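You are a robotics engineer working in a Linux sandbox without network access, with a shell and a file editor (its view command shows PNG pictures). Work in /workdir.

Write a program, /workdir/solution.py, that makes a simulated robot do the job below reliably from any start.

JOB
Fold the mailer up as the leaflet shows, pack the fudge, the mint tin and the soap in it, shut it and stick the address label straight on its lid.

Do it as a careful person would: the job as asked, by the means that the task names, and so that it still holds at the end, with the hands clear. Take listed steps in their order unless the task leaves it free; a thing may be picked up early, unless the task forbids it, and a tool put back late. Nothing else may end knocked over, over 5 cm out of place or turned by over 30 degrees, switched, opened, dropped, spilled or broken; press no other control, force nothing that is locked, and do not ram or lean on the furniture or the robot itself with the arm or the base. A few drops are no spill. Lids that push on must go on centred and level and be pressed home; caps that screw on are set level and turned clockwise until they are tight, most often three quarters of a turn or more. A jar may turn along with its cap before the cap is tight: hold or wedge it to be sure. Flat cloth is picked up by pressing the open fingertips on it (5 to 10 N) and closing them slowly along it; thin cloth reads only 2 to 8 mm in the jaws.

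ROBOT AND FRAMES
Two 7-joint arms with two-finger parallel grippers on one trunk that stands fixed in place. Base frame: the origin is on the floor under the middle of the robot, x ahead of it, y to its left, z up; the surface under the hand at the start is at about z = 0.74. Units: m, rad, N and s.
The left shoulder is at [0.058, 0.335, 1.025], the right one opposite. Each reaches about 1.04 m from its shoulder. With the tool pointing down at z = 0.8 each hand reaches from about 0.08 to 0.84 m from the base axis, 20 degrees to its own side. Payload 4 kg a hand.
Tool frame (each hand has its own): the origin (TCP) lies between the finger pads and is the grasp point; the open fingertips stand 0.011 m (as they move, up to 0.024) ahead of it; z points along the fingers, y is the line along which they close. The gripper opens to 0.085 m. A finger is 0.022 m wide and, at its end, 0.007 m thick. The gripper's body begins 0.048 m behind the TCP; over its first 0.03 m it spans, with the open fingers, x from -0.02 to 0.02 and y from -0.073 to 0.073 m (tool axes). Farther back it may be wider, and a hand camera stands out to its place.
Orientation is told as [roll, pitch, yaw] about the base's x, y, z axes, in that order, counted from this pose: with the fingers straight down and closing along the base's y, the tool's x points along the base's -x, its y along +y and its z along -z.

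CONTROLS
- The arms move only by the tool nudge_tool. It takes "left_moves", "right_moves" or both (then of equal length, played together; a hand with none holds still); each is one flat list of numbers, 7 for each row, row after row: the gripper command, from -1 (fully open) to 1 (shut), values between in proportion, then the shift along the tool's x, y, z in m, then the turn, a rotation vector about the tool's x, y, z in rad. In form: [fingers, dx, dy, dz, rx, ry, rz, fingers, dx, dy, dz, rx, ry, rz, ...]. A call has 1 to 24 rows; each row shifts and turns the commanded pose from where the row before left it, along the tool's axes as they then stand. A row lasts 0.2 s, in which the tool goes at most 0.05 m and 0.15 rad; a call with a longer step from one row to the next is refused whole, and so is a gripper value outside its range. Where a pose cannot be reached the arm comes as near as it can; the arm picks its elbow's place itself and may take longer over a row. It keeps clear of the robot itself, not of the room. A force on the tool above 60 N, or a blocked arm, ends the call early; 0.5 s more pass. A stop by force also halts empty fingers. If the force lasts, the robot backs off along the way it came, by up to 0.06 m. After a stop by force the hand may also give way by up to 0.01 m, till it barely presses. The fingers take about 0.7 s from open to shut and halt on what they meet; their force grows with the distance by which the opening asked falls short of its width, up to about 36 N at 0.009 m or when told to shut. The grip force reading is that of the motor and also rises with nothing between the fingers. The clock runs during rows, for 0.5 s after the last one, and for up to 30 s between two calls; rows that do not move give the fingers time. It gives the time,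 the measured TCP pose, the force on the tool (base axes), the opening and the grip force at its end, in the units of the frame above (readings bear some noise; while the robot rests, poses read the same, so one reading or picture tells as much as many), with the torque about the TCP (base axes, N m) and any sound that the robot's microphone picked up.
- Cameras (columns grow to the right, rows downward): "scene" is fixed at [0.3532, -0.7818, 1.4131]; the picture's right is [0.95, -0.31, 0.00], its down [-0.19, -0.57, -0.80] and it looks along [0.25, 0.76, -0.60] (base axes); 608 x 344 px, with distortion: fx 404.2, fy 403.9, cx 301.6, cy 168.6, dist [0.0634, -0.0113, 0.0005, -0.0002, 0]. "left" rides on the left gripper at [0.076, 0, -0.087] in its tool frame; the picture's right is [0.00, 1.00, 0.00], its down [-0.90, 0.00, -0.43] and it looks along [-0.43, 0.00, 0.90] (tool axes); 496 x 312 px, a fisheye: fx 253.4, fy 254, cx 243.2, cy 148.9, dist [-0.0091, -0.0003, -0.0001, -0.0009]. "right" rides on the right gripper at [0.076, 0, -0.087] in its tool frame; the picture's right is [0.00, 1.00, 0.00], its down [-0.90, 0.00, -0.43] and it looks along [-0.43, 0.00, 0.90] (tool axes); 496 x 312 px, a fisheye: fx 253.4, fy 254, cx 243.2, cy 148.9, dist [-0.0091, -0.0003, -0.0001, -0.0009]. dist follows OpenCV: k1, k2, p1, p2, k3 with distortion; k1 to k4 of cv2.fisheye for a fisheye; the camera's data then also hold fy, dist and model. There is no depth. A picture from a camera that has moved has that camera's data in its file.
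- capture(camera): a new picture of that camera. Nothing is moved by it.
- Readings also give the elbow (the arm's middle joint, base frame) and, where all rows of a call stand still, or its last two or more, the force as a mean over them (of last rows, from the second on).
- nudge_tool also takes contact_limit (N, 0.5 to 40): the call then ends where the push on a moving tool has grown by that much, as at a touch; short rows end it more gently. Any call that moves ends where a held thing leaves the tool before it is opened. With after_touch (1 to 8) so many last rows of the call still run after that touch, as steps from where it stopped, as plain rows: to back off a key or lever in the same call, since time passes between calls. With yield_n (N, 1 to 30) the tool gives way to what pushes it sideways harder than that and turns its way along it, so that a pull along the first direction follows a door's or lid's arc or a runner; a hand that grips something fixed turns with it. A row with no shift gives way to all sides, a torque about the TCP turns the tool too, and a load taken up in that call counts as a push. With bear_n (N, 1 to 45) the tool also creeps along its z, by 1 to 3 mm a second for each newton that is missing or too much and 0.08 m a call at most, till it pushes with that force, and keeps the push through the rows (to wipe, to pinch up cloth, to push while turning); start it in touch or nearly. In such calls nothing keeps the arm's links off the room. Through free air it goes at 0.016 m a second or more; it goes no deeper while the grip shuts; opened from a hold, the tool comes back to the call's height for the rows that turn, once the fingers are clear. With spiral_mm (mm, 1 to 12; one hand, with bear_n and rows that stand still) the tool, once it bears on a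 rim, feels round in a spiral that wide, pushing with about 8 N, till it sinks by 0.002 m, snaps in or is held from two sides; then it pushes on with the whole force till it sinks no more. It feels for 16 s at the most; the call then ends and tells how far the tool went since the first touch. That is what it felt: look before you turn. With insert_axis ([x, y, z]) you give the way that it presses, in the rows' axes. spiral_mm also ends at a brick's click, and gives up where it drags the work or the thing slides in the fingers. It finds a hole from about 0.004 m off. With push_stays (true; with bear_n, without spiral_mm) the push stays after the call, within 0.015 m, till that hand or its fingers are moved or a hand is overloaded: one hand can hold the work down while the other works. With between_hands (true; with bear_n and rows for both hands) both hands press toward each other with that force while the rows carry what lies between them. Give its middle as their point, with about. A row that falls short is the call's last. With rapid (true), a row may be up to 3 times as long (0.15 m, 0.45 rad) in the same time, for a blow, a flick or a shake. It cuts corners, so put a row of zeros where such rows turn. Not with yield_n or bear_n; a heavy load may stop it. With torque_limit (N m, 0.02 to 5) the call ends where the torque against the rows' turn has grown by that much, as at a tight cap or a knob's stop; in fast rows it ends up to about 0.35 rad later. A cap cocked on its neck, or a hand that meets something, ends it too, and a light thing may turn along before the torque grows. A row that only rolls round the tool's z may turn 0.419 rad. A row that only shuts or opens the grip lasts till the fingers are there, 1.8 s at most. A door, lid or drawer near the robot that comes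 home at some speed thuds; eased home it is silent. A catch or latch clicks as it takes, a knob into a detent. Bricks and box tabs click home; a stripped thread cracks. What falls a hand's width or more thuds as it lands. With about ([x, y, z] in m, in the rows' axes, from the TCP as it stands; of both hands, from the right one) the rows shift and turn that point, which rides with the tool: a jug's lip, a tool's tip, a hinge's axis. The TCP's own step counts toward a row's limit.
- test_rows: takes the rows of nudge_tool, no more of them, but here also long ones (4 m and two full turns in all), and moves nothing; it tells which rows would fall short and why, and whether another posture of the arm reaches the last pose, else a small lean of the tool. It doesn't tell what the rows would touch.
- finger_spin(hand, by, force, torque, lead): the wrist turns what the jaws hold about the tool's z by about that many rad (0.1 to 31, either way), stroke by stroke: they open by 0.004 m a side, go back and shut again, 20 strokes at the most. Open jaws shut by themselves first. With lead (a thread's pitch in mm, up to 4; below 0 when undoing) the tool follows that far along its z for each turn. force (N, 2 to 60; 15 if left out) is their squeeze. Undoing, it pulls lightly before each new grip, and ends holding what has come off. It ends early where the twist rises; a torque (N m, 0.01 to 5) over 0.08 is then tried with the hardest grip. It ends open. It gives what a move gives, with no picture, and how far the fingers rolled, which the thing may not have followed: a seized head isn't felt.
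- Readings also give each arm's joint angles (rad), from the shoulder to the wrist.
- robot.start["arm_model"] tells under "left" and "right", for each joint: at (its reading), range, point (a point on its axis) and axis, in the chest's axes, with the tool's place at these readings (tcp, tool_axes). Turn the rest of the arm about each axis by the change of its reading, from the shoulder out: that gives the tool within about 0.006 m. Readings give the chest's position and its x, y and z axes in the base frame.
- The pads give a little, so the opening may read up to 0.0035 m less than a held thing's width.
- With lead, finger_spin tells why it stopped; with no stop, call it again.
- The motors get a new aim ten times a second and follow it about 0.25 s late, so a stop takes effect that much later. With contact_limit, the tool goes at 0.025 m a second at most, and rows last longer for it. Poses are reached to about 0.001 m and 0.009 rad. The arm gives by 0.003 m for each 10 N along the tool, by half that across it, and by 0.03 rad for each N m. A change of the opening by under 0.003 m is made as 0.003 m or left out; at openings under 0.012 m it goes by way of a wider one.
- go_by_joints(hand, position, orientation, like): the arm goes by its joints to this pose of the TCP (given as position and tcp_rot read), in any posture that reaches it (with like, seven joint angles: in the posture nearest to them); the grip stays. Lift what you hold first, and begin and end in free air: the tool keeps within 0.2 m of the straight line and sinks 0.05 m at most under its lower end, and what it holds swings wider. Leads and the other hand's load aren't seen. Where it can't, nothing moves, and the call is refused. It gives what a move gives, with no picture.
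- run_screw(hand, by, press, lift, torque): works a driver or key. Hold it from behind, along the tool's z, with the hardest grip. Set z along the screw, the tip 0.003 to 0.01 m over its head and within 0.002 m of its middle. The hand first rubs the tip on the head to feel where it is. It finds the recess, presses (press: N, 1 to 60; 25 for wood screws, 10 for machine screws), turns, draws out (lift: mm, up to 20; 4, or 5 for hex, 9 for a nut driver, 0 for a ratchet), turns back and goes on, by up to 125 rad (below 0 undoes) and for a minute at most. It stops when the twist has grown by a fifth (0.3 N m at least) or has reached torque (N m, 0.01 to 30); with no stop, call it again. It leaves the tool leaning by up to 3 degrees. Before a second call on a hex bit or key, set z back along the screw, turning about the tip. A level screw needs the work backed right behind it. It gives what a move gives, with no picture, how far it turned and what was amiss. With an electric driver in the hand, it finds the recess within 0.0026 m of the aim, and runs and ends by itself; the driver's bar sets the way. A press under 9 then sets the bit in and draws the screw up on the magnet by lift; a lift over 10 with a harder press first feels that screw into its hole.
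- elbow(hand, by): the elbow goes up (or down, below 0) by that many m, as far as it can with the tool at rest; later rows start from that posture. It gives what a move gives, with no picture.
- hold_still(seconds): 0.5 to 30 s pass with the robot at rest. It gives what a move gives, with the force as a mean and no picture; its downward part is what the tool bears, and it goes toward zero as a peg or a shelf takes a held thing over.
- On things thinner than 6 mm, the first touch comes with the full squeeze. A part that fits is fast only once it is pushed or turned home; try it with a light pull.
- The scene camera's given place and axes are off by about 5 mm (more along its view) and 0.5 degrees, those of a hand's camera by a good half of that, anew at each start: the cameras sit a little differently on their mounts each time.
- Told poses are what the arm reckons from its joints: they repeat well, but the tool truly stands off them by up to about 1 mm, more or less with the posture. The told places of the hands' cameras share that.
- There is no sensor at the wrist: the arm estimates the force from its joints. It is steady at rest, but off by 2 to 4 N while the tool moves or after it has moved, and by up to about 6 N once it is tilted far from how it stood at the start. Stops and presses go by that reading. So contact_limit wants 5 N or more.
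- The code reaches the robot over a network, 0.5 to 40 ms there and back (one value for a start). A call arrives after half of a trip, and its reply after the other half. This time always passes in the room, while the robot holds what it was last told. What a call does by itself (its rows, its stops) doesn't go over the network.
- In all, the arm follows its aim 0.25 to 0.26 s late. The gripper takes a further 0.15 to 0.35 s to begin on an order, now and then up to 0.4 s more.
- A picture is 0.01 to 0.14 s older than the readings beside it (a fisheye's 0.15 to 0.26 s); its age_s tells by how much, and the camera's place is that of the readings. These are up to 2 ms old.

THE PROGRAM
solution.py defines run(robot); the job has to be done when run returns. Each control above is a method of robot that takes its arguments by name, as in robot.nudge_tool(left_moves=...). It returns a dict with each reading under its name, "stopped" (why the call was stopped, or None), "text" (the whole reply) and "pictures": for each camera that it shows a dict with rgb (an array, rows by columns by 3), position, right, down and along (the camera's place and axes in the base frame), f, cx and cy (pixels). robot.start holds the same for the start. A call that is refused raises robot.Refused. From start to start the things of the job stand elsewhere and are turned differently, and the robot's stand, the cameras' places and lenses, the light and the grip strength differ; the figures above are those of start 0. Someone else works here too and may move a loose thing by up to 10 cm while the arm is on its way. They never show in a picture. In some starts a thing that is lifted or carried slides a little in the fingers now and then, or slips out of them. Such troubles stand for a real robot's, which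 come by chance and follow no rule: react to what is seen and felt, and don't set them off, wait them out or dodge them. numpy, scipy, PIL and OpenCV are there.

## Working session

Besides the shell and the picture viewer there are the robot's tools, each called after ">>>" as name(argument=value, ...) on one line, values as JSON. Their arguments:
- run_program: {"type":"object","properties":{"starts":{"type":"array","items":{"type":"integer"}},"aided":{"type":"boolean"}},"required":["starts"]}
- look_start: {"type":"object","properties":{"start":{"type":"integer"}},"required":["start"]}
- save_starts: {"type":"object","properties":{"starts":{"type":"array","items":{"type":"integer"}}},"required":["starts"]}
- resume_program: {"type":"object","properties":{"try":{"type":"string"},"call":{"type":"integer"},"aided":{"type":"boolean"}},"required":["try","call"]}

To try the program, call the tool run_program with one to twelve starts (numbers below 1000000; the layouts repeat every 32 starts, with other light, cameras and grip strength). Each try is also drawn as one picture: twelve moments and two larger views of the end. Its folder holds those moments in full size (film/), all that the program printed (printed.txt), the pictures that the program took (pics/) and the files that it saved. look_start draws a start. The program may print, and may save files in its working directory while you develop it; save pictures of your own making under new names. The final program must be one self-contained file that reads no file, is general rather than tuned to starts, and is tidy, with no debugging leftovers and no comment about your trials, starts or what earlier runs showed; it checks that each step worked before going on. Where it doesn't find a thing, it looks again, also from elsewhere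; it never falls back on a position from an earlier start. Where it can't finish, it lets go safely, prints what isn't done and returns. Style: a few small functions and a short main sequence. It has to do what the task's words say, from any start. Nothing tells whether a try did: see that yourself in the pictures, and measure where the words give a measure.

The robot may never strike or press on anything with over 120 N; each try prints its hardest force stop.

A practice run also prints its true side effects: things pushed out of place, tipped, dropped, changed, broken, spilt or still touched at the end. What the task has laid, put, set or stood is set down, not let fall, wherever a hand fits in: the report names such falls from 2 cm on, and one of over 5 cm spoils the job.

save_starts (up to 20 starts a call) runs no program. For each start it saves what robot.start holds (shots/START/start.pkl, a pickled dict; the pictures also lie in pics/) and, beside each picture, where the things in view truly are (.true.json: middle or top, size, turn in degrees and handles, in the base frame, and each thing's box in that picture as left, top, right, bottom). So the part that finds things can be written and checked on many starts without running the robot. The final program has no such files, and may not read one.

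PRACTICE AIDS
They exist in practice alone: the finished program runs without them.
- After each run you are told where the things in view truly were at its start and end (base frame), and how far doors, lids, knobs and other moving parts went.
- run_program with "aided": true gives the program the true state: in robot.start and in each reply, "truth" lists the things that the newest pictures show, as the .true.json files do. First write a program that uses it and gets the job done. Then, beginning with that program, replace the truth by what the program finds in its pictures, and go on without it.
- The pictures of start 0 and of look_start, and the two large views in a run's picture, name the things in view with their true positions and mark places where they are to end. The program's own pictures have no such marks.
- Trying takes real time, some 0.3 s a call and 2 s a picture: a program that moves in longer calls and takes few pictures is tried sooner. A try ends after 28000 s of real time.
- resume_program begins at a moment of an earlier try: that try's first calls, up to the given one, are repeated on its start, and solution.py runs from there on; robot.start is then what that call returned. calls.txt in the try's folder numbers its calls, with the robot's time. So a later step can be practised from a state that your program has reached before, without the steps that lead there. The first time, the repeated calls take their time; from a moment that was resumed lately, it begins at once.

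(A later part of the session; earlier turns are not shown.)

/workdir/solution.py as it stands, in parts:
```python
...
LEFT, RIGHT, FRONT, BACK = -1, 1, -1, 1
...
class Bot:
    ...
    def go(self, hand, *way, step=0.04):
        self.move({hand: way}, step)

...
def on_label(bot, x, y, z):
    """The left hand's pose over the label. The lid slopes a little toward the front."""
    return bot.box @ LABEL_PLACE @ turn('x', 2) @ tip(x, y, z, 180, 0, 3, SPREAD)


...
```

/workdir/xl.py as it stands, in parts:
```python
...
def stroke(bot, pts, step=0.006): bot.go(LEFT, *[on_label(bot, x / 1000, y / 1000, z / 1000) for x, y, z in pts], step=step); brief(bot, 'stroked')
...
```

>>> resume_program(try="123_start431", call=672, aided=true)

```text
start 431: the program ran to its end; ended at 1163 s after 33 calls; force stops 0; side effects: none; picture: runs/148_start431/film.png
truly, at the start (base frame, m): mailer middle [0.496, 0.001, 0.741], turned -93.0 degrees; fudge middle [0.788, 0.176, 0.748], turned -34.0 degrees; mailer inside top [0.5, 0.0, 0.743], turned -93.0 degrees; mint tin middle [0.607, 0.335, 0.748], turned -76.0 degrees; soap middle [0.72, 0.339, 0.748], turned -93.0 degrees; address label middle [0.537, -0.445, 0.816], turned -80.0 degrees; mailer right wall top middle [0.488, -0.17, 0.741], turned to 0.0 degrees (shut 90.0, open 0.0); mailer right outer wall middle [0.49, -0.132, 0.741], turned to -0.0 degrees (shut 90.0, open 0.0); mailer right inner wall middle [0.486, -0.207, 0.741], turned to 0.0 degrees (shut 90.0, open 0.0); mailer right back ear middle [0.582, -0.125, 0.741], turned to 0.0 degrees (shut 90.0, open 0.0); mailer left inner wall middle [0.507, 0.209, 0.741], turned to 0.0 degrees (shut 90.0, open 0.0); mailer right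 front ear middle [0.398, -0.116, 0.741], turned to -0.0 degrees (shut 90.0, open 0.0); mailer left wall top middle [0.505, 0.171, 0.741], turned to 0.0 degrees (shut 90.0, open 0.0); mailer right lid wing middle [0.676, -0.121, 0.741], turned to 0.0 degrees (shut 90.0, open 0.0); mailer left outer wall middle [0.503, 0.133, 0.741], turned to -0.0 degrees (shut 90.0, open 0.0); mailer back wall middle [0.59, -0.004, 0.741], turned to -0.0 degrees (shut 90.0, open 0.0)
truly, at the end (base frame, m): address label middle [0.533, 0.002, 0.81], turned -90.0 degrees; label feeder middle [0.57, -0.439, 0.777], turned -80.0 degrees; mailer left wall top middle [0.537, 0.118, 0.811], turned to 90.0 degrees (shut 90.0, open 0.0); mailer right wall top middle [0.532, -0.072, 0.81], turned to 90.5 degrees (shut 90.0, open 0.0); mailer left outer wall middle [0.537, 0.122, 0.776], turned to 89.6 degrees (shut 90.0, open 0.0); mailer right outer wall middle [0.532, -0.075, 0.776], turned to 89.6 degrees (shut 90.0, open 0.0); mailer left inner wall middle [0.537, 0.115, 0.777], turned to 89.5 degrees (shut 90.0, open 0.0); mailer left lid wing middle [0.538, 0.111, 0.783], turned to 89.2 degrees (shut 90.0, open 0.0); mailer right inner wall middle [0.533, -0.068, 0.776], turned to 88.9 degrees (shut 90.0, open 0.0)
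truly, parts that move: mailer right wall top turns from 90 (shut) to 0 (open) degrees: 0 at the start, 0 to 90.6 on the way, 90.5 at the end; mailer right outer wall turns from 90 (shut) to 0 (open) degrees: -0 at the start, -0 to 90.4 on the way, 89.6 at the end; mailer right inner wall turns from 90 (shut) to 0 (open) degrees: 0 at the start, 0 to 88.9 on the way, 88.9 at the end; mailer right back ear turns from 90 (shut) to 0 (open) degrees: 0 at the start, 0 to 0 on the way, 0 at the end; mailer left inner wall turns from 90 (shut) to 0 (open) degrees: 0 at the start, 0 to 89.5 on the way, 89.5 at the end; mailer right front ear turns from 90 (shut) to 0 (open) degrees: -0 at the start, -0 to -0 on the way, -0 at the end; mailer left wall top turns from 90 (shut) to 0 (open) degrees: 0 at the start, 0 to 90.1 on the way, 90 at the end; mailer right lid wing turns from 90 (shut) to 0 (open) degrees: 0 at the start, 0 to 93.1 on the way, 93.1 at the end
```

```bash
cd /workdir && ./l3 130 | grep -v "^let go\|^real\|^start\|^20 "
```

```text
loosened: tip 1,25,-0.8 F2,2,5 label X1 Y-2 yaw-90 t2 z8-12
   rubbed 4.0 l [ 1.7 -1.6 -1. ] w30 F[-4.4, 1.5, 4.1] [([0.533, 0.003, 0.81], -90.0, 2)] [([0.535, 0.024, 0.808], 91.5)]
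   rubbed 4.2 l [-8.8 -1.8 -0.8] w30 F[-5.0, 0.3, 5.1] [([0.533, 0.003, 0.81], -90.0, 2)] [([0.535, 0.024, 0.808], 91.5)]
   rubbed 4.0 l [13.3 -2.3 -1. ] w30 F[-5.5, 2.5, 5.3] [([0.533, 0.003, 0.81], -90.0, 2)] [([0.535, 0.024, 0.808], 91.5)]
35 [('address label', [0.588, 0.002, 0.833], 32, [0.806, 0.86]), ('mailer lid', [0.589, 0.023, 0.83])]
50 [('address label', [0.612, 0.001, 0.832], 47), ('mailer lid', [0.613, 0.022, 0.829])]
```

```bash
cd /workdir; sed -n '/^def STEPS/,/^RESUME/p' runs/095_*/solution.py | grep -v RESUME | cut -c1-260 | head -14; cat >> xl.py <<'E'
def strokes(bot, xs, ys=(30, -40, 0)):
    for x in xs:
        bot.go(LEFT, on_label(bot, x / 1000, ys[0] / 1000, 0.015), step=0.01); stroke(bot, [(x, y, -5) for y in ys]); bot.go(LEFT, on_label(bot, x / 1000, ys[-1] / 1000, 0.015), step=0.01)
E
./e431 'loosen(bot); strokes(bot, [0,0,0])'
```

```text
def STEPS():
    def one(bot):
        P = lambda x, y, z, lx=0: bot.box @ LABEL_PLACE @ tip(x, y, z, 0, lx)
        bot.go(RIGHT, SHUT, P(0, 0, 0.1), P(0, 0, 0.01))
        for z in (-0.004, -0.01, -0.02, -0.026):
            bot.go(RIGHT, P(0, 0, z), step=0.003); bot.wait(3); show(bot, f'press {z}')
        bot.go(RIGHT, P(0, 0, 0.02))
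        for x in (-0.028, 0, 0.028):
            for y in (-0.04, -0.02, 0, 0.02, 0.04):
                bot.go(RIGHT, P(x, y, 0.01), P(x, y, 0.004)); bot.go(RIGHT, P(x, y, -0.014), step=0.004); bot.wait(1); show(bot, f'{x} {y}'); bot.go(RIGHT, P(x, y, 0.015))
        bot.go(RIGHT, P(0, 0, 0.1))
    return [one, tip_over]
def withdraw(bot): pass

1422 lines
```

>>> resume_program(try="123_start431", call=672, aided=true)

```text
start 431: the program ran to its end; ended at 1163 s after 33 calls; force stops 0; side effects: none; picture: runs/149_start431/film.png
truly, at the start (base frame, m): mailer middle [0.496, 0.001, 0.741], turned -93.0 degrees; fudge middle [0.788, 0.176, 0.748], turned -34.0 degrees; mailer inside top [0.5, 0.0, 0.743], turned -93.0 degrees; mint tin middle [0.607, 0.335, 0.748], turned -76.0 degrees; soap middle [0.72, 0.339, 0.748], turned -93.0 degrees; address label middle [0.537, -0.445, 0.816], turned -80.0 degrees; mailer right wall top middle [0.488, -0.17, 0.741], turned to 0.0 degrees (shut 90.0, open 0.0); mailer right outer wall middle [0.49, -0.132, 0.741], turned to -0.0 degrees (shut 90.0, open 0.0); mailer right inner wall middle [0.486, -0.207, 0.741], turned to 0.0 degrees (shut 90.0, open 0.0); mailer right back ear middle [0.582, -0.125, 0.741], turned to 0.0 degrees (shut 90.0, open 0.0); mailer left inner wall middle [0.507, 0.209, 0.741], turned to 0.0 degrees (shut 90.0, open 0.0); mailer right front ear middle [0.398, -0.116, 0.741], turned to -0.0 degrees (shut 90.0, open 0.0); mailer left wall top middle [0.505, 0.171, 0.741], turned to 0.0 degrees (shut 90.0, open 0.0); mailer right lid wing middle [0.676, -0.121, 0.741], turned to 0.0 degrees (shut 90.0, open 0.0); mailer left outer wall middle [0.503, 0.133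, 0.741], turned to -0.0 degrees (shut 90.0, open 0.0); mailer back wall middle [0.59, -0.004, 0.741], turned to -0.0 degrees (shut 90.0, open 0.0)
truly, at the end (base frame, m): address label middle [0.533, 0.002, 0.81], turned -90.0 degrees; label feeder middle [0.57, -0.439, 0.777], turned -80.0 degrees; mailer left wall top middle [0.537, 0.119, 0.811], turned to 90.0 degrees (shut 90.0, open 0.0); mailer right wall top middle [0.532, -0.072, 0.81], turned to 90.5 degrees (shut 90.0, open 0.0); mailer left outer wall middle [0.537, 0.122, 0.776], turned to 89.6 degrees (shut 90.0, open 0.0); mailer right outer wall middle [0.532, -0.075, 0.776], turned to 89.6 degrees (shut 90.0, open 0.0); mailer left inner wall middle [0.537, 0.115, 0.777], turned to 89.4 degrees (shut 90.0, open 0.0); mailer left lid wing middle [0.538, 0.111, 0.783], turned to 89.2 degrees (shut 90.0, open 0.0); mailer right inner wall middle [0.532, -0.068, 0.776], turned to 88.9 degrees (shut 90.0, open 0.0)
truly, parts that move: mailer right wall top turns from 90 (shut) to 0 (open) degrees: 0 at the start, 0 to 90.6 on the way, 90.5 at the end; mailer right outer wall turns from 90 (shut) to 0 (open) degrees: -0 at the start, -0 to 90.4 on the way, 89.6 at the end; mailer right inner wall turns from 90 (shut) to 0 (open) degrees: 0 at the start, 0 to 88.9 on the way, 88.9 at the end; mailer right back ear turns from 90 (shut) to 0 (open) degrees: 0 at the start, 0 to 0 on the way, 0 at the end; mailer left inner wall turns from 90 (shut) to 0 (open) degrees: 0 at the start, 0 to 89.4 on the way, 89.4 at the end; mailer right front ear turns from 90 (shut) to 0 (open) degrees: -0 at the start, -0 to -0 on the way, -0 at the end; mailer left wall top turns from 90 (shut) to 0 (open) degrees: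 0 at the start, 0 to 90.1 on the way, 90 at the end; mailer right lid wing turns from 90 (shut) to 0 (open) degrees: 0 at the start, 0 to 93.1 on the way, 93.1 at the end
```

```bash
cd /workdir && ./l3 130 | grep "^50 "; ./e431 'loosen(bot); strokes(bot, [0,-11])'
```

```text
50 [('address label', [0.612, 0.0, 0.831], 48), ('mailer lid', [0.612, 0.021, 0.829])]
1422 lines
```

>>> resume_program(try="123_start431", call=672, aided=true)

```text
start 431: the program ran to its end; ended at 1156 s after 30 calls; force stops 0; side effects: none; picture: runs/150_start431/film.png
truly, at the start (base frame, m): mailer middle [0.496, 0.001, 0.741], turned -93.0 degrees; fudge middle [0.788, 0.176, 0.748], turned -34.0 degrees; mailer inside top [0.5, 0.0, 0.743], turned -93.0 degrees; mint tin middle [0.607, 0.335, 0.748], turned -76.0 degrees; soap middle [0.72, 0.339, 0.748], turned -93.0 degrees; address label middle [0.537, -0.445, 0.816], turned -80.0 degrees; mailer right wall top middle [0.488, -0.17, 0.741], turned to 0.0 degrees (shut 90.0, open 0.0); mailer right outer wall middle [0.49, -0.132, 0.741], turned to -0.0 degrees (shut 90.0, open 0.0); mailer right inner wall middle [0.486, -0.207, 0.741], turned to 0.0 degrees (shut 90.0, open 0.0); mailer right back ear middle [0.582, -0.125, 0.741], turned to 0.0 degrees (shut 90.0, open 0.0); mailer left inner wall middle [0.507, 0.209, 0.741], turned to 0.0 degrees (shut 90.0, open 0.0); mailer right front ear middle [0.398, -0.116, 0.741], turned to -0.0 degrees (shut 90.0, open 0.0); mailer left wall top middle [0.505, 0.171, 0.741], turned to 0.0 degrees (shut 90.0, open 0.0); mailer right lid wing middle [0.676, -0.121, 0.741], turned to 0.0 degrees (shut 90.0, open 0.0); mailer left outer wall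 middle [0.503, 0.133, 0.741], turned to -0.0 degrees (shut 90.0, open 0.0); mailer back wall middle [0.59, -0.004, 0.741], turned to -0.0 degrees (shut 90.0, open 0.0)
truly, at the end (base frame, m): address label middle [0.534, 0.002, 0.81], turned -90.0 degrees; label feeder middle [0.57, -0.439, 0.777], turned -80.0 degrees; mailer right wall top middle [0.533, -0.072, 0.81], turned to 90.5 degrees (shut 90.0, open 0.0); mailer left wall top middle [0.538, 0.119, 0.811], turned to 90.0 degrees (shut 90.0, open 0.0); mailer right outer wall middle [0.533, -0.075, 0.776], turned to 89.6 degrees (shut 90.0, open 0.0); mailer left outer wall middle [0.538, 0.122, 0.776], turned to 89.6 degrees (shut 90.0, open 0.0); mailer right inner wall middle [0.533, -0.068, 0.776], turned to 88.9 degrees (shut 90.0, open 0.0); mailer left inner wall middle [0.538, 0.115, 0.777], turned to 89.4 degrees (shut 90.0, open 0.0); mailer left lid wing middle [0.539, 0.111, 0.783], turned to 89.2 degrees (shut 90.0, open 0.0)
truly, parts that move: mailer right wall top turns from 90 (shut) to 0 (open) degrees: 0 at the start, 0 to 90.6 on the way, 90.5 at the end; mailer right outer wall turns from 90 (shut) to 0 (open) degrees: -0 at the start, -0 to 90.4 on the way, 89.6 at the end; mailer right inner wall turns from 90 (shut) to 0 (open) degrees: 0 at the start, 0 to 88.9 on the way, 88.9 at the end; mailer right back ear turns from 90 (shut) to 0 (open) degrees: 0 at the start, 0 to 0 on the way, 0 at the end; mailer left inner wall turns from 90 (shut) to 0 (open) degrees: 0 at the start, 0 to 89.4 on the way, 89.4 at the end; mailer right front ear turns from 90 (shut) to 0 (open) degrees: -0 at the start, -0 to -0 on the way, -0 at the end; mailer left wall top turns from 90 (shut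) to 0 (open) degrees: 0 at the start, 0 to 90.1 on the way, 90 at the end; mailer right lid wing turns from 90 (shut) to 0 (open) degrees: 0 at the start, 0 to 93.1 on the way, 93.1 at the end
```

```bash
cd /workdir && ./l3 130 | grep "^50 "
```

```text
50 [('address label', [0.612, 0.001, 0.832], 48), ('mailer lid', [0.613, 0.022, 0.829])]
```

```bash
cd /workdir && ls && cp final_123.py solution.py && md5sum final_123.py solution.py && wc -l final_123.py src/* && cat src/8_label.py
```

```text
base.py
chk.py
clear.py
col.py
dev.py
e1.py
e10.py
e2.py
e3.py
e4.py
e431
e5.py
e6.py
e7.py
e8.py
e9.py
e_label1_full.py
e_label2.py
e_pack.py
ed.py
ends.py
ev.py
ev2.py
ex
final_082.py
final_085.py
final_123.py
fo.py
hook.py
l3
last.py
lg
lg2
ll
log.txt
map32.py
mg.py
mk
mk2
mock.py
mock2.py
model.py
mv
mv0.py
off.py
outline.py
peek.py
pics
pk.py
rl.py
runs
sh2.py
sheet.py
shots
shots.pkl
solution.py
src
src_055
src_056
src_062
src_064
src_078
src_082
src_084
src_085
src_107
src_122
st1.py
start0
t1.py
t10.py
t11.py
t12.py
t13.py
t14.py
t15.py
t16.py
t17.py
t18.py
t19.py
t2.py
t20.py
t21.py
t22.py
t23.py
t24.py
t25.py
t3.py
t4.py
t5.py
t6.py
t7.py
t8.py
t9.py
v
view.py
x1.py
x2.py
x431.py
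xl.py
11dd83a813253c66ce5dfc436805ffaa  final_123.py
11dd83a813253c66ce5dfc436805ffaa  solution.py
  1246 final_123.py
   149 src/1_geo.py
   160 src/2_see.py
   183 src/3_arms.py
   227 src/4_lay.py
   242 src/5_fold.py
    44 src/6_pack.py
   107 src/7_shut.py
   121 src/8_label.py
    31 src/9_main.py
  2510 total


# ---------------------------------------------------------------- labelling

LABEL_PLACE = shift(0.02, 0.004, LID_TOP)
LABEL_VIEW = tip(-0.07, 0.02, 0.1, 250, -10)
SPREAD = 0.03  # of the fingers that rub the label down
RUB_DEPTH = 0.005  # by which the arm and the lid give meanwhile, at about 8 N


def by_tab(roll, y=0, z=0, lean=40):
    """The right hand's pose on the label's front edge, in the label's frame."""
    return tip(0, y - 0.037, z, -90, roll, -lean)


def reach_label(bot):
    """Bring the open right hand just above the label's free edge. Returns the label's frame and the hand's roll."""
    for _ in range(4):
        state, views = locate(bot, 'label', RIGHT), []
        for yaw in (120, 210):
            outlook = on_table(state['x'], state['y'], yaw) @ tip(0, 0.06, FEEDER_HEIGHT + 0.1)
            bot.go(RIGHT, OPEN, leaning(RIGHT, outlook))
            views += bot.views(RIGHT)
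        state = best([track(views, 'label', dict(state, yaw=wrap(state['yaw'], -180, 180)))], 0.7)
        log('   label', state, TR.get('address label'))  # DEV
        if state:
            label = up(on_table(**state), FEEDER_HEIGHT)
            roll = max((0, 10, -10, 20, -20, 30), key=lambda roll: min(stretch(RIGHT, label @ by_tab(roll)), 0.285))
            above = label @ by_tab(roll, 0, 0.08)
            bot.go(RIGHT, 0.03, above, label @ by_tab(roll, -0.01, 0.03))
            if near(label_offset(bot, RIGHT, label), 0.008, 8):
                return label, roll
            bot.go(RIGHT, above)
    raise Failed('the label is not seen')


def label_offset(bot, hand, place):
    """How far off this place the hand sees the label lying, as a frame. None if it sees no label there."""
    x, y, z = point(place)
    state = dict(x=x, y=y, z=z - TABLE - FEEDER_HEIGHT, yaw=np.degrees(np.arctan2(place[1, 0], place[0, 0])))
    state = track(bot.views(hand), 'label', state)
    log('   label off', state, point(place) * 1000, (inv(place) @ on_table(**state))[1, 0] * 57.3, [TR['address label'][k] for k in ('centre', 'yaw', 'tilt')] if TR else '')  # DEV
    return inv(place) @ up(on_table(**state), z - TABLE) if state['agreement'] > 0.35 else None


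def peel_label(bot, label, roll):
    """Pinch the label's free edge and peel it off the feeder."""
    pose = label @ by_tab(roll)
    bot.go(RIGHT, back(pose, 0.015), back(pose, 0.015), pose, step=0.01)
    bot.go(RIGHT, 0.016)
    bot.go(RIGHT, SHUT, pose @ shift(y=0.008), pose @ shift(y=0.008), SHUT)
    bot.taken = {RIGHT: pose}
    way = [label @ by_tab(roll, y, z) for y, z in ((0.005, 0.015), (0.007, 0.03), (0.02, 0.06), (0.03, 0.11))]
    bot.go(RIGHT, *way, step=0.005)
    if near(label_offset(bot, RIGHT, label), 0.012, 10):
        raise Slipped('the label is still on the feeder')


def lay_label(bot, roll):
    """Set the hanging label's far edge on the lid and lower the rest, anew until it lies straight."""
    place = aim = bot.box @ LABEL_PLACE
    for last in (False, False, True):
        way = [aim @ by_tab(roll, 0.087 * (1 - cos(a)), 0.087 * sin(a), np.interp(a, [35, 65], [50, 40]))
               for a in (65, 50, 35, 20, 7)]
        bot.go(RIGHT, up(way[0], 0.04), step=0.025)
        bot.go(RIGHT, *way, step=0.01)
        bot.go(LEFT, OPEN, place @ LABEL_VIEW)
        offset = label_offset(bot, LEFT, place)
        if offset is not None:
            offset[1, 3] = max(offset[1, 3], 0)  # it can slide out of the fingers, but not into them
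            if last or near(offset, 0.007, 3.5):
                return aim
            aim = place @ inv(place @ offset) @ aim
        bot.park(LEFT)
        bot.go(RIGHT, *way[::-1], up(way[0], 0.04), step=0.01)
    raise Slipped('the label is not in the hand')


def on_label(bot, x, y, z):
    """The left hand's pose over the label. The lid slopes a little toward the front."""
    return bot.box @ LABEL_PLACE @ turn('x', 2) @ tip(x, y, z, 180, 0, 3, SPREAD)


def rub_label(bot):
    """Rub the label down in gentle strokes from back to front. The fingers come off it at its middle."""
    for x in (0, -0.011, 0.011):
        bot.go(LEFT, on_label(bot, x, 0.03, 0.015), step=0.01)
        bot.go(LEFT, *(on_label(bot, x, y, -RUB_DEPTH) for y in (0.03, -0.04, 0)), step=0.006)
        held_back = point(bot.pose(LEFT))[2] - point(bot.aim[LEFT])[2]
        show(bot, f'   rubbed {held_back * 1000:.1f}')  # DEV
        bot.go(LEFT, on_label(bot, x, 0, 0.015), step=0.01)
        if held_back < RUB_DEPTH / 4:
            raise Failed('the fingers do not bear on the label')


def stick_label(bot):
    """The label is pressed on before the fingers let go of it, since its glue holds on to them."""
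    try:
        label, roll = reach_label(bot)
        peel_label(bot, label, roll)
        bot.look(hands=[LEFT])
        aim = lay_label(bot, roll)
    except Slipped:
        bot.taken = {}
        bot.go(RIGHT, up(bot.aim[RIGHT], 0.05))
        return False
    hold(bot, LEFT, on_label(bot, 0, 0.025, 0), SPREAD)
    bot.taken = {}
    bot.go(RIGHT, 0.012, bot.aim[RIGHT] @ shift(y=0.006))
    bot.go(RIGHT, aim @ by_tab(roll, -0.03, 0.025, 50) @ shift(y=0.006), step=0.005)
    bot.go(RIGHT, aim @ by_tab(roll, -0.05, 0.08), bot.perch(RIGHT))
    with rim_held(bot):
        rub_label(bot)
    bot.go(LEFT, OPEN, bot.box @ LABEL_PLACE @ LABEL_VIEW)
    if not near(label_offset(bot, LEFT, bot.box @ LABEL_PLACE), 0.012, 5):
        raise Failed('the label is not stuck on straight')
    return True


def label_mailer(bot):
    until(stick_label, bot)
```

```bash
cd /workdir && cat xl.py && cat e431 && cat ex && cat mk2
```

```text
def show(bot, w):
    log(w, *[f"{HANDS[h][0]} {np.round(point(inv(bot.box @ LABEL_PLACE) @ bot.pose(h), z=tip_ahead(bot.read(h, 'opening'))) * 1000, 1)} w{bot.read(h, 'opening') * 1000:.0f} F{bot.read(h, 'ft_force')}" for h in HANDS if point(bot.pose(h))[2] < 0.9], [(t['centre'], t['yaw'], t['tilt'], t['foot_top_z']) for t in bot.reading.get('truth', []) if t['name'] == 'address label'], [(t['centre'], t['now']) for t in bot.reading.get('truth', []) if t['name'] == 'mailer lid'])
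def tug(bot, y=0.0, push=0.002, by=0.012):
    log('tug', y, push)
    bot.go(LEFT, up(bot.aim[LEFT], 0.06))
    hold(bot, LEFT, bot.box @ tip(-0.07, 0, LID_TOP, 180, -25, 0, 0), SHUT, 0.015)
    p = bot.box @ LABEL_PLACE @ tip(0.02, y, 0, 0, 15)
    bot.go(RIGHT, SHUT, up(p, 0.05), up(p, 0.005)); show(bot, ' before')
    bot.go(RIGHT, up(p, -push), step=0.003); show(bot, ' on')
    bot.go(RIGHT, shift(y=by) @ up(p, -push), step=0.005); show(bot, ' tugged')
    bot.go(RIGHT, up(bot.aim[RIGHT], 0.05), bot.perch(RIGHT))
    bot.go(LEFT, up(bot.aim[LEFT], 0.06)); show(bot, ' after')
def tip_over(bot, angle=90):
    box = bot.box
    def at(h, a, x): return box @ shift(0, 0.06, 0.003 * (a > 0)) @ turn('x', -a) @ shift(0, -0.06) @ shift(h * x, 0, 0.04) @ turn('x', 45) @ tip(0, 0, 0, 90 if h == LEFT else -90, h * 62, opening=0.05)
    bot.go(LEFT, up(bot.aim[LEFT], 0.03)); bot.park()
    bot.move({h: [0.05, up(at(h, 0, 0.13), 0.08), at(h, 0, 0.115)] for h in HANDS})
    bot.move({h: [at(h, 0, SQ)] for h in HANDS}, step=0.005); show(bot, 'squeezed')
    bot.move({h: [at(h, a, SQ) for a in range(5, angle + 1, 5)] for h in HANDS}); show(bot, 'tipped')
    bot.move({h: [at(h, angle, 0.14), up(at(h, angle, 0.2), 0.1)] for h in HANDS}); show(bot, 'let go')
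    bot.wait(10); show(bot, 'later'); bot.views()
def tip_slow(bot, angles=range(10, 81, 10), pics=True):
    box = bot.box
    def at(h, a, x): return box @ shift(0, 0.06, 0.001 * (a > 0)) @ turn('x', -a) @ shift(0, -0.06) @ shift(h * x, 0, 0.04) @ turn('x', 45) @ tip(0, 0, 0, 90 if h == LEFT else -90, h * 62, opening=0.05)
    bot.go(LEFT, up(bot.aim[LEFT], 0.03)); bot.park()
    bot.move({h: [0.05, up(at(h, 0, 0.13), 0.08), at(h, 0, 0.115)] for h in HANDS})
    bot.move({h: [at(h, 0, SQ)] for h in HANDS}, step=0.005)
    for a in angles:
        bot.move({h: [at(h, b, SQ) for b in (a - 5, a)] for h in HANDS})
        if pics: bot.note(bot.robot.capture(camera='scene'))
        log(a, [(t['name'], t['centre'], t.get('tilt'), t.get('foot_top_z')) for t in bot.reading.get('truth', []) if t['name'] in ('address label', 'mailer', 'mailer lid')])
    bot.move({h: [at(h, b, SQ) for b in range(a, -1, -5)] for h in HANDS})
    bot.move({h: [at(h, 0, 0.14), up(at(h, 0, 0.2), 0.1)] for h in HANDS}); show(bot, 'let go'); bot.views()
def setup(bot):
    bot.aim = {LEFT: up(on_label(bot, 0, 0.025, 0), -0.012), RIGHT: up(bot.box @ tip(0.1, -0.005, 0.07, 90, 30, opening=0.06), -0.012)}
    bot.opening = {LEFT: SPREAD, RIGHT: 0.06}; show(bot, 'start')
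def rubgo(bot, x, y, z=-0.006, step=0.006): bot.go(LEFT, on_label(bot, x, y, z), step=step); show(bot, f'{x} {y:.3f} {z}')
def tilt(bot):
    bot.go(LEFT, up(bot.aim[LEFT], 0.03), step=0.01); bot.go(RIGHT, back(bot.aim[RIGHT], 0.1)); tip_slow(bot, [20, 35, 50], False)
def P1(bot, x, y, z): return bot.box @ LABEL_PLACE @ turn('x', 2) @ tip(x, y, z, 0, 20, opening=0.04) @ shift(y=0.02)
def press1(bot, x, y, d, t=1):
    bot.go(RIGHT, 0.04, P1(bot, x, y, 0.06), P1(bot, x, y, 0.01)); bot.go(RIGHT, P1(bot, x, y, -d), step=0.003); bot.wait(t); show(bot, f'press1 {x} {y}'); bot.go(RIGHT, P1(bot, x, y, 0.06), step=0.01)
def press2(bot, x, y, d, t=1):
    hold(bot, LEFT, on_label(bot, x, y, 0), SPREAD, d); bot.wait(t); show(bot, f'press2 {x} {y}'); bot.go(LEFT, on_label(bot, x, y, 0.03), step=0.01)
SQ = 0.095
def trace(bot, pts, step=0.006):
    for x, y, z in pts:
        bot.go(LEFT, on_label(bot, x / 1000, y / 1000, z / 1000), step=step); brief(bot, f'{x} {y} {z}')
def brief(bot, w, h=LEFT):
    T = {t['name']: t for t in bot.reading.get('truth', [])}; l, d = T.get('address label'), T.get('mailer lid')
    p = point(inv(bot.box @ LABEL_PLACE @ turn('x', 2)) @ bot.pose(h), z=tip_ahead(bot.read(h, 'opening'))) * 1000
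    log(f"{w}: tip {p[0]:.0f},{p[1]:.0f},{p[2]:.1f} F" + ','.join(f'{v:.0f}' for v in bot.read(h, 'ft_force')), *([f"label X{(d['centre'][1] - l['centre'][1]) * 1000 - 20:.0f} Y{(l['centre'][0] - d['centre'][0]) * 1000:.0f} yaw{l['yaw']:.0f} t{l['tilt']} z{l['foot_top_z'][0] * 1000 - 800:.0f}-{l['foot_top_z'][1] * 1000 - 800:.0f}"] if l and d else []))
def at_w(bot, x, y, z, w): return bot.box @ LABEL_PLACE @ turn('x', 2) @ tip(x / 1000, y / 1000, z / 1000, 180, 0, 3, w / 1000)
def spread(bot, pts, step=0.006):
    for x, y, z, w in pts:
        bot.go(LEFT, w / 1000, at_w(bot, x, y, z, w), step=step); brief(bot, f"{x} {y} {z} w{w}/{bot.read(LEFT, 'opening') * 1000:.0f} g{bot.read(LEFT, 'grip_force'):.0f}")
def rock(bot, pts, step=0.006):
    for x, y, z, a in pts:
        bot.go(LEFT, bot.box @ LABEL_PLACE @ turn('x', 2) @ tip(x / 1000, y / 1000, z / 1000 + 0.009 * abs(sin(a)), 180, 0, a, SPREAD), step=step); brief(bot, f"{x} {y} {z} a{a}")
def loosen(bot):
    for a in (3, 8, 14, 20, 10, 3): bot.go(LEFT, bot.box @ LABEL_PLACE @ turn('x', 2) @ tip(0, 0.025, -0.005 + 0.009 * abs(sin(a)), 180, 0, a, SPREAD), step=0.006)
    brief(bot, 'loosened')
def stroke(bot, pts, step=0.006): bot.go(LEFT, *[on_label(bot, x / 1000, y / 1000, z / 1000) for x, y, z in pts], step=step); brief(bot, 'stroked')
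def lab(bot): return {t['name']: t for t in bot.reading.get('truth', [])}.get('address label')
def leaned(bot, x, y, z, a): return bot.box @ LABEL_PLACE @ turn('x', 2) @ tip(x / 1000, y / 1000, z / 1000 + 0.009 * abs(sin(a)), 180, 0, a, SPREAD)
def presses(bot, plan):
    for i, (y, depth, step, a) in enumerate(plan):
        bot.go(LEFT, leaned(bot, 0, y, 8, a), step=0.02)
        bot.go(LEFT, leaned(bot, 0, y, -depth, a), step=step / 1000); f = bot.read(LEFT, 'ft_force')[2]; t = lab(bot)['tilt']
        bot.go(LEFT, leaned(bot, 0, y, 8, a), step=0.01); l = lab(bot)
        cling = l['centre'][2] > 0.8125
        log('P', i, y, depth, step, a, f, t, l['centre'], l['yaw'], l['tilt'], 'CLING' * cling)
        if cling:
            for b in (a, a + 17, a): bot.go(LEFT, leaned(bot, 0, y, -5, b), step=0.006)
            bot.go(LEFT, leaned(bot, 0, y, 8, a), step=0.01); brief(bot, 'freed')
def strokes(bot, xs, ys=(30, -40, 0)):
    for x in xs:
        bot.go(LEFT, on_label(bot, x / 1000, ys[0] / 1000, 0.015), step=0.01); stroke(bot, [(x, y, -5) for y in ys]); bot.go(LEFT, on_label(bot, x / 1000, ys[-1] / 1000, 0.015), step=0.01)
#!/bin/sh
cd /workdir; cat > x1.py <<F
SQ = 0.092
def STEPS():
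    def one(bot):
        bot.mailer = dict(x=0.5345, y=0.0232, yaw=-91.4); setup(bot)
        $1
        tilt(bot)
    return [one]
def withdraw(bot): bot.move({h: [shift(y=-h * 0.25) @ up(bot.aim[h], 0.1) @ turn('y', 0)] for h in HANDS})
F
./mk2 xl.py x1.py
#!/bin/sh
# ex TRY:STATE 'code'
cd /workdir; cat > x1.py <<F
def STEPS():
    def one(bot):
        $2
        tip_slow(bot, [20, 38], False)
    return [one]
def withdraw(bot): bot.move({h: [shift(y=-h * 0.25) @ up(bot.aim[h], 0.1) @ turn('y', 0)] for h in HANDS})
F
./mk2 resume=$1 xl.py x1.py
#!/usr/bin/env python3
"""mk2 [final] [resume=TRY:CALL] [extra.py ...]"""
import sys,glob
s=''.join(open(f).read() for f in sorted(glob.glob('/workdir/src/[0-9]_*.py')))
if 'final' in sys.argv: s=''.join(l for l in s.splitlines(True) if not l.rstrip().endswith('# DEV')).rstrip()+'\n'
else:
    R=[]
    for a in sys.argv[1:]:
        if a.startswith('resume='): t,c=a[7:].split(':'); R.append(open(f'/workdir/runs/{t}/state{c}.pkl','rb').read())
        else: s+=open(a).read()
    s+=f'\nRESUME = {R!r}\n'+open('/workdir/hook.py').read()
open('/workdir/solution.py','w').write(s); compile(s,'solution.py','exec'); print(s.count('\n'),'lines')
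```

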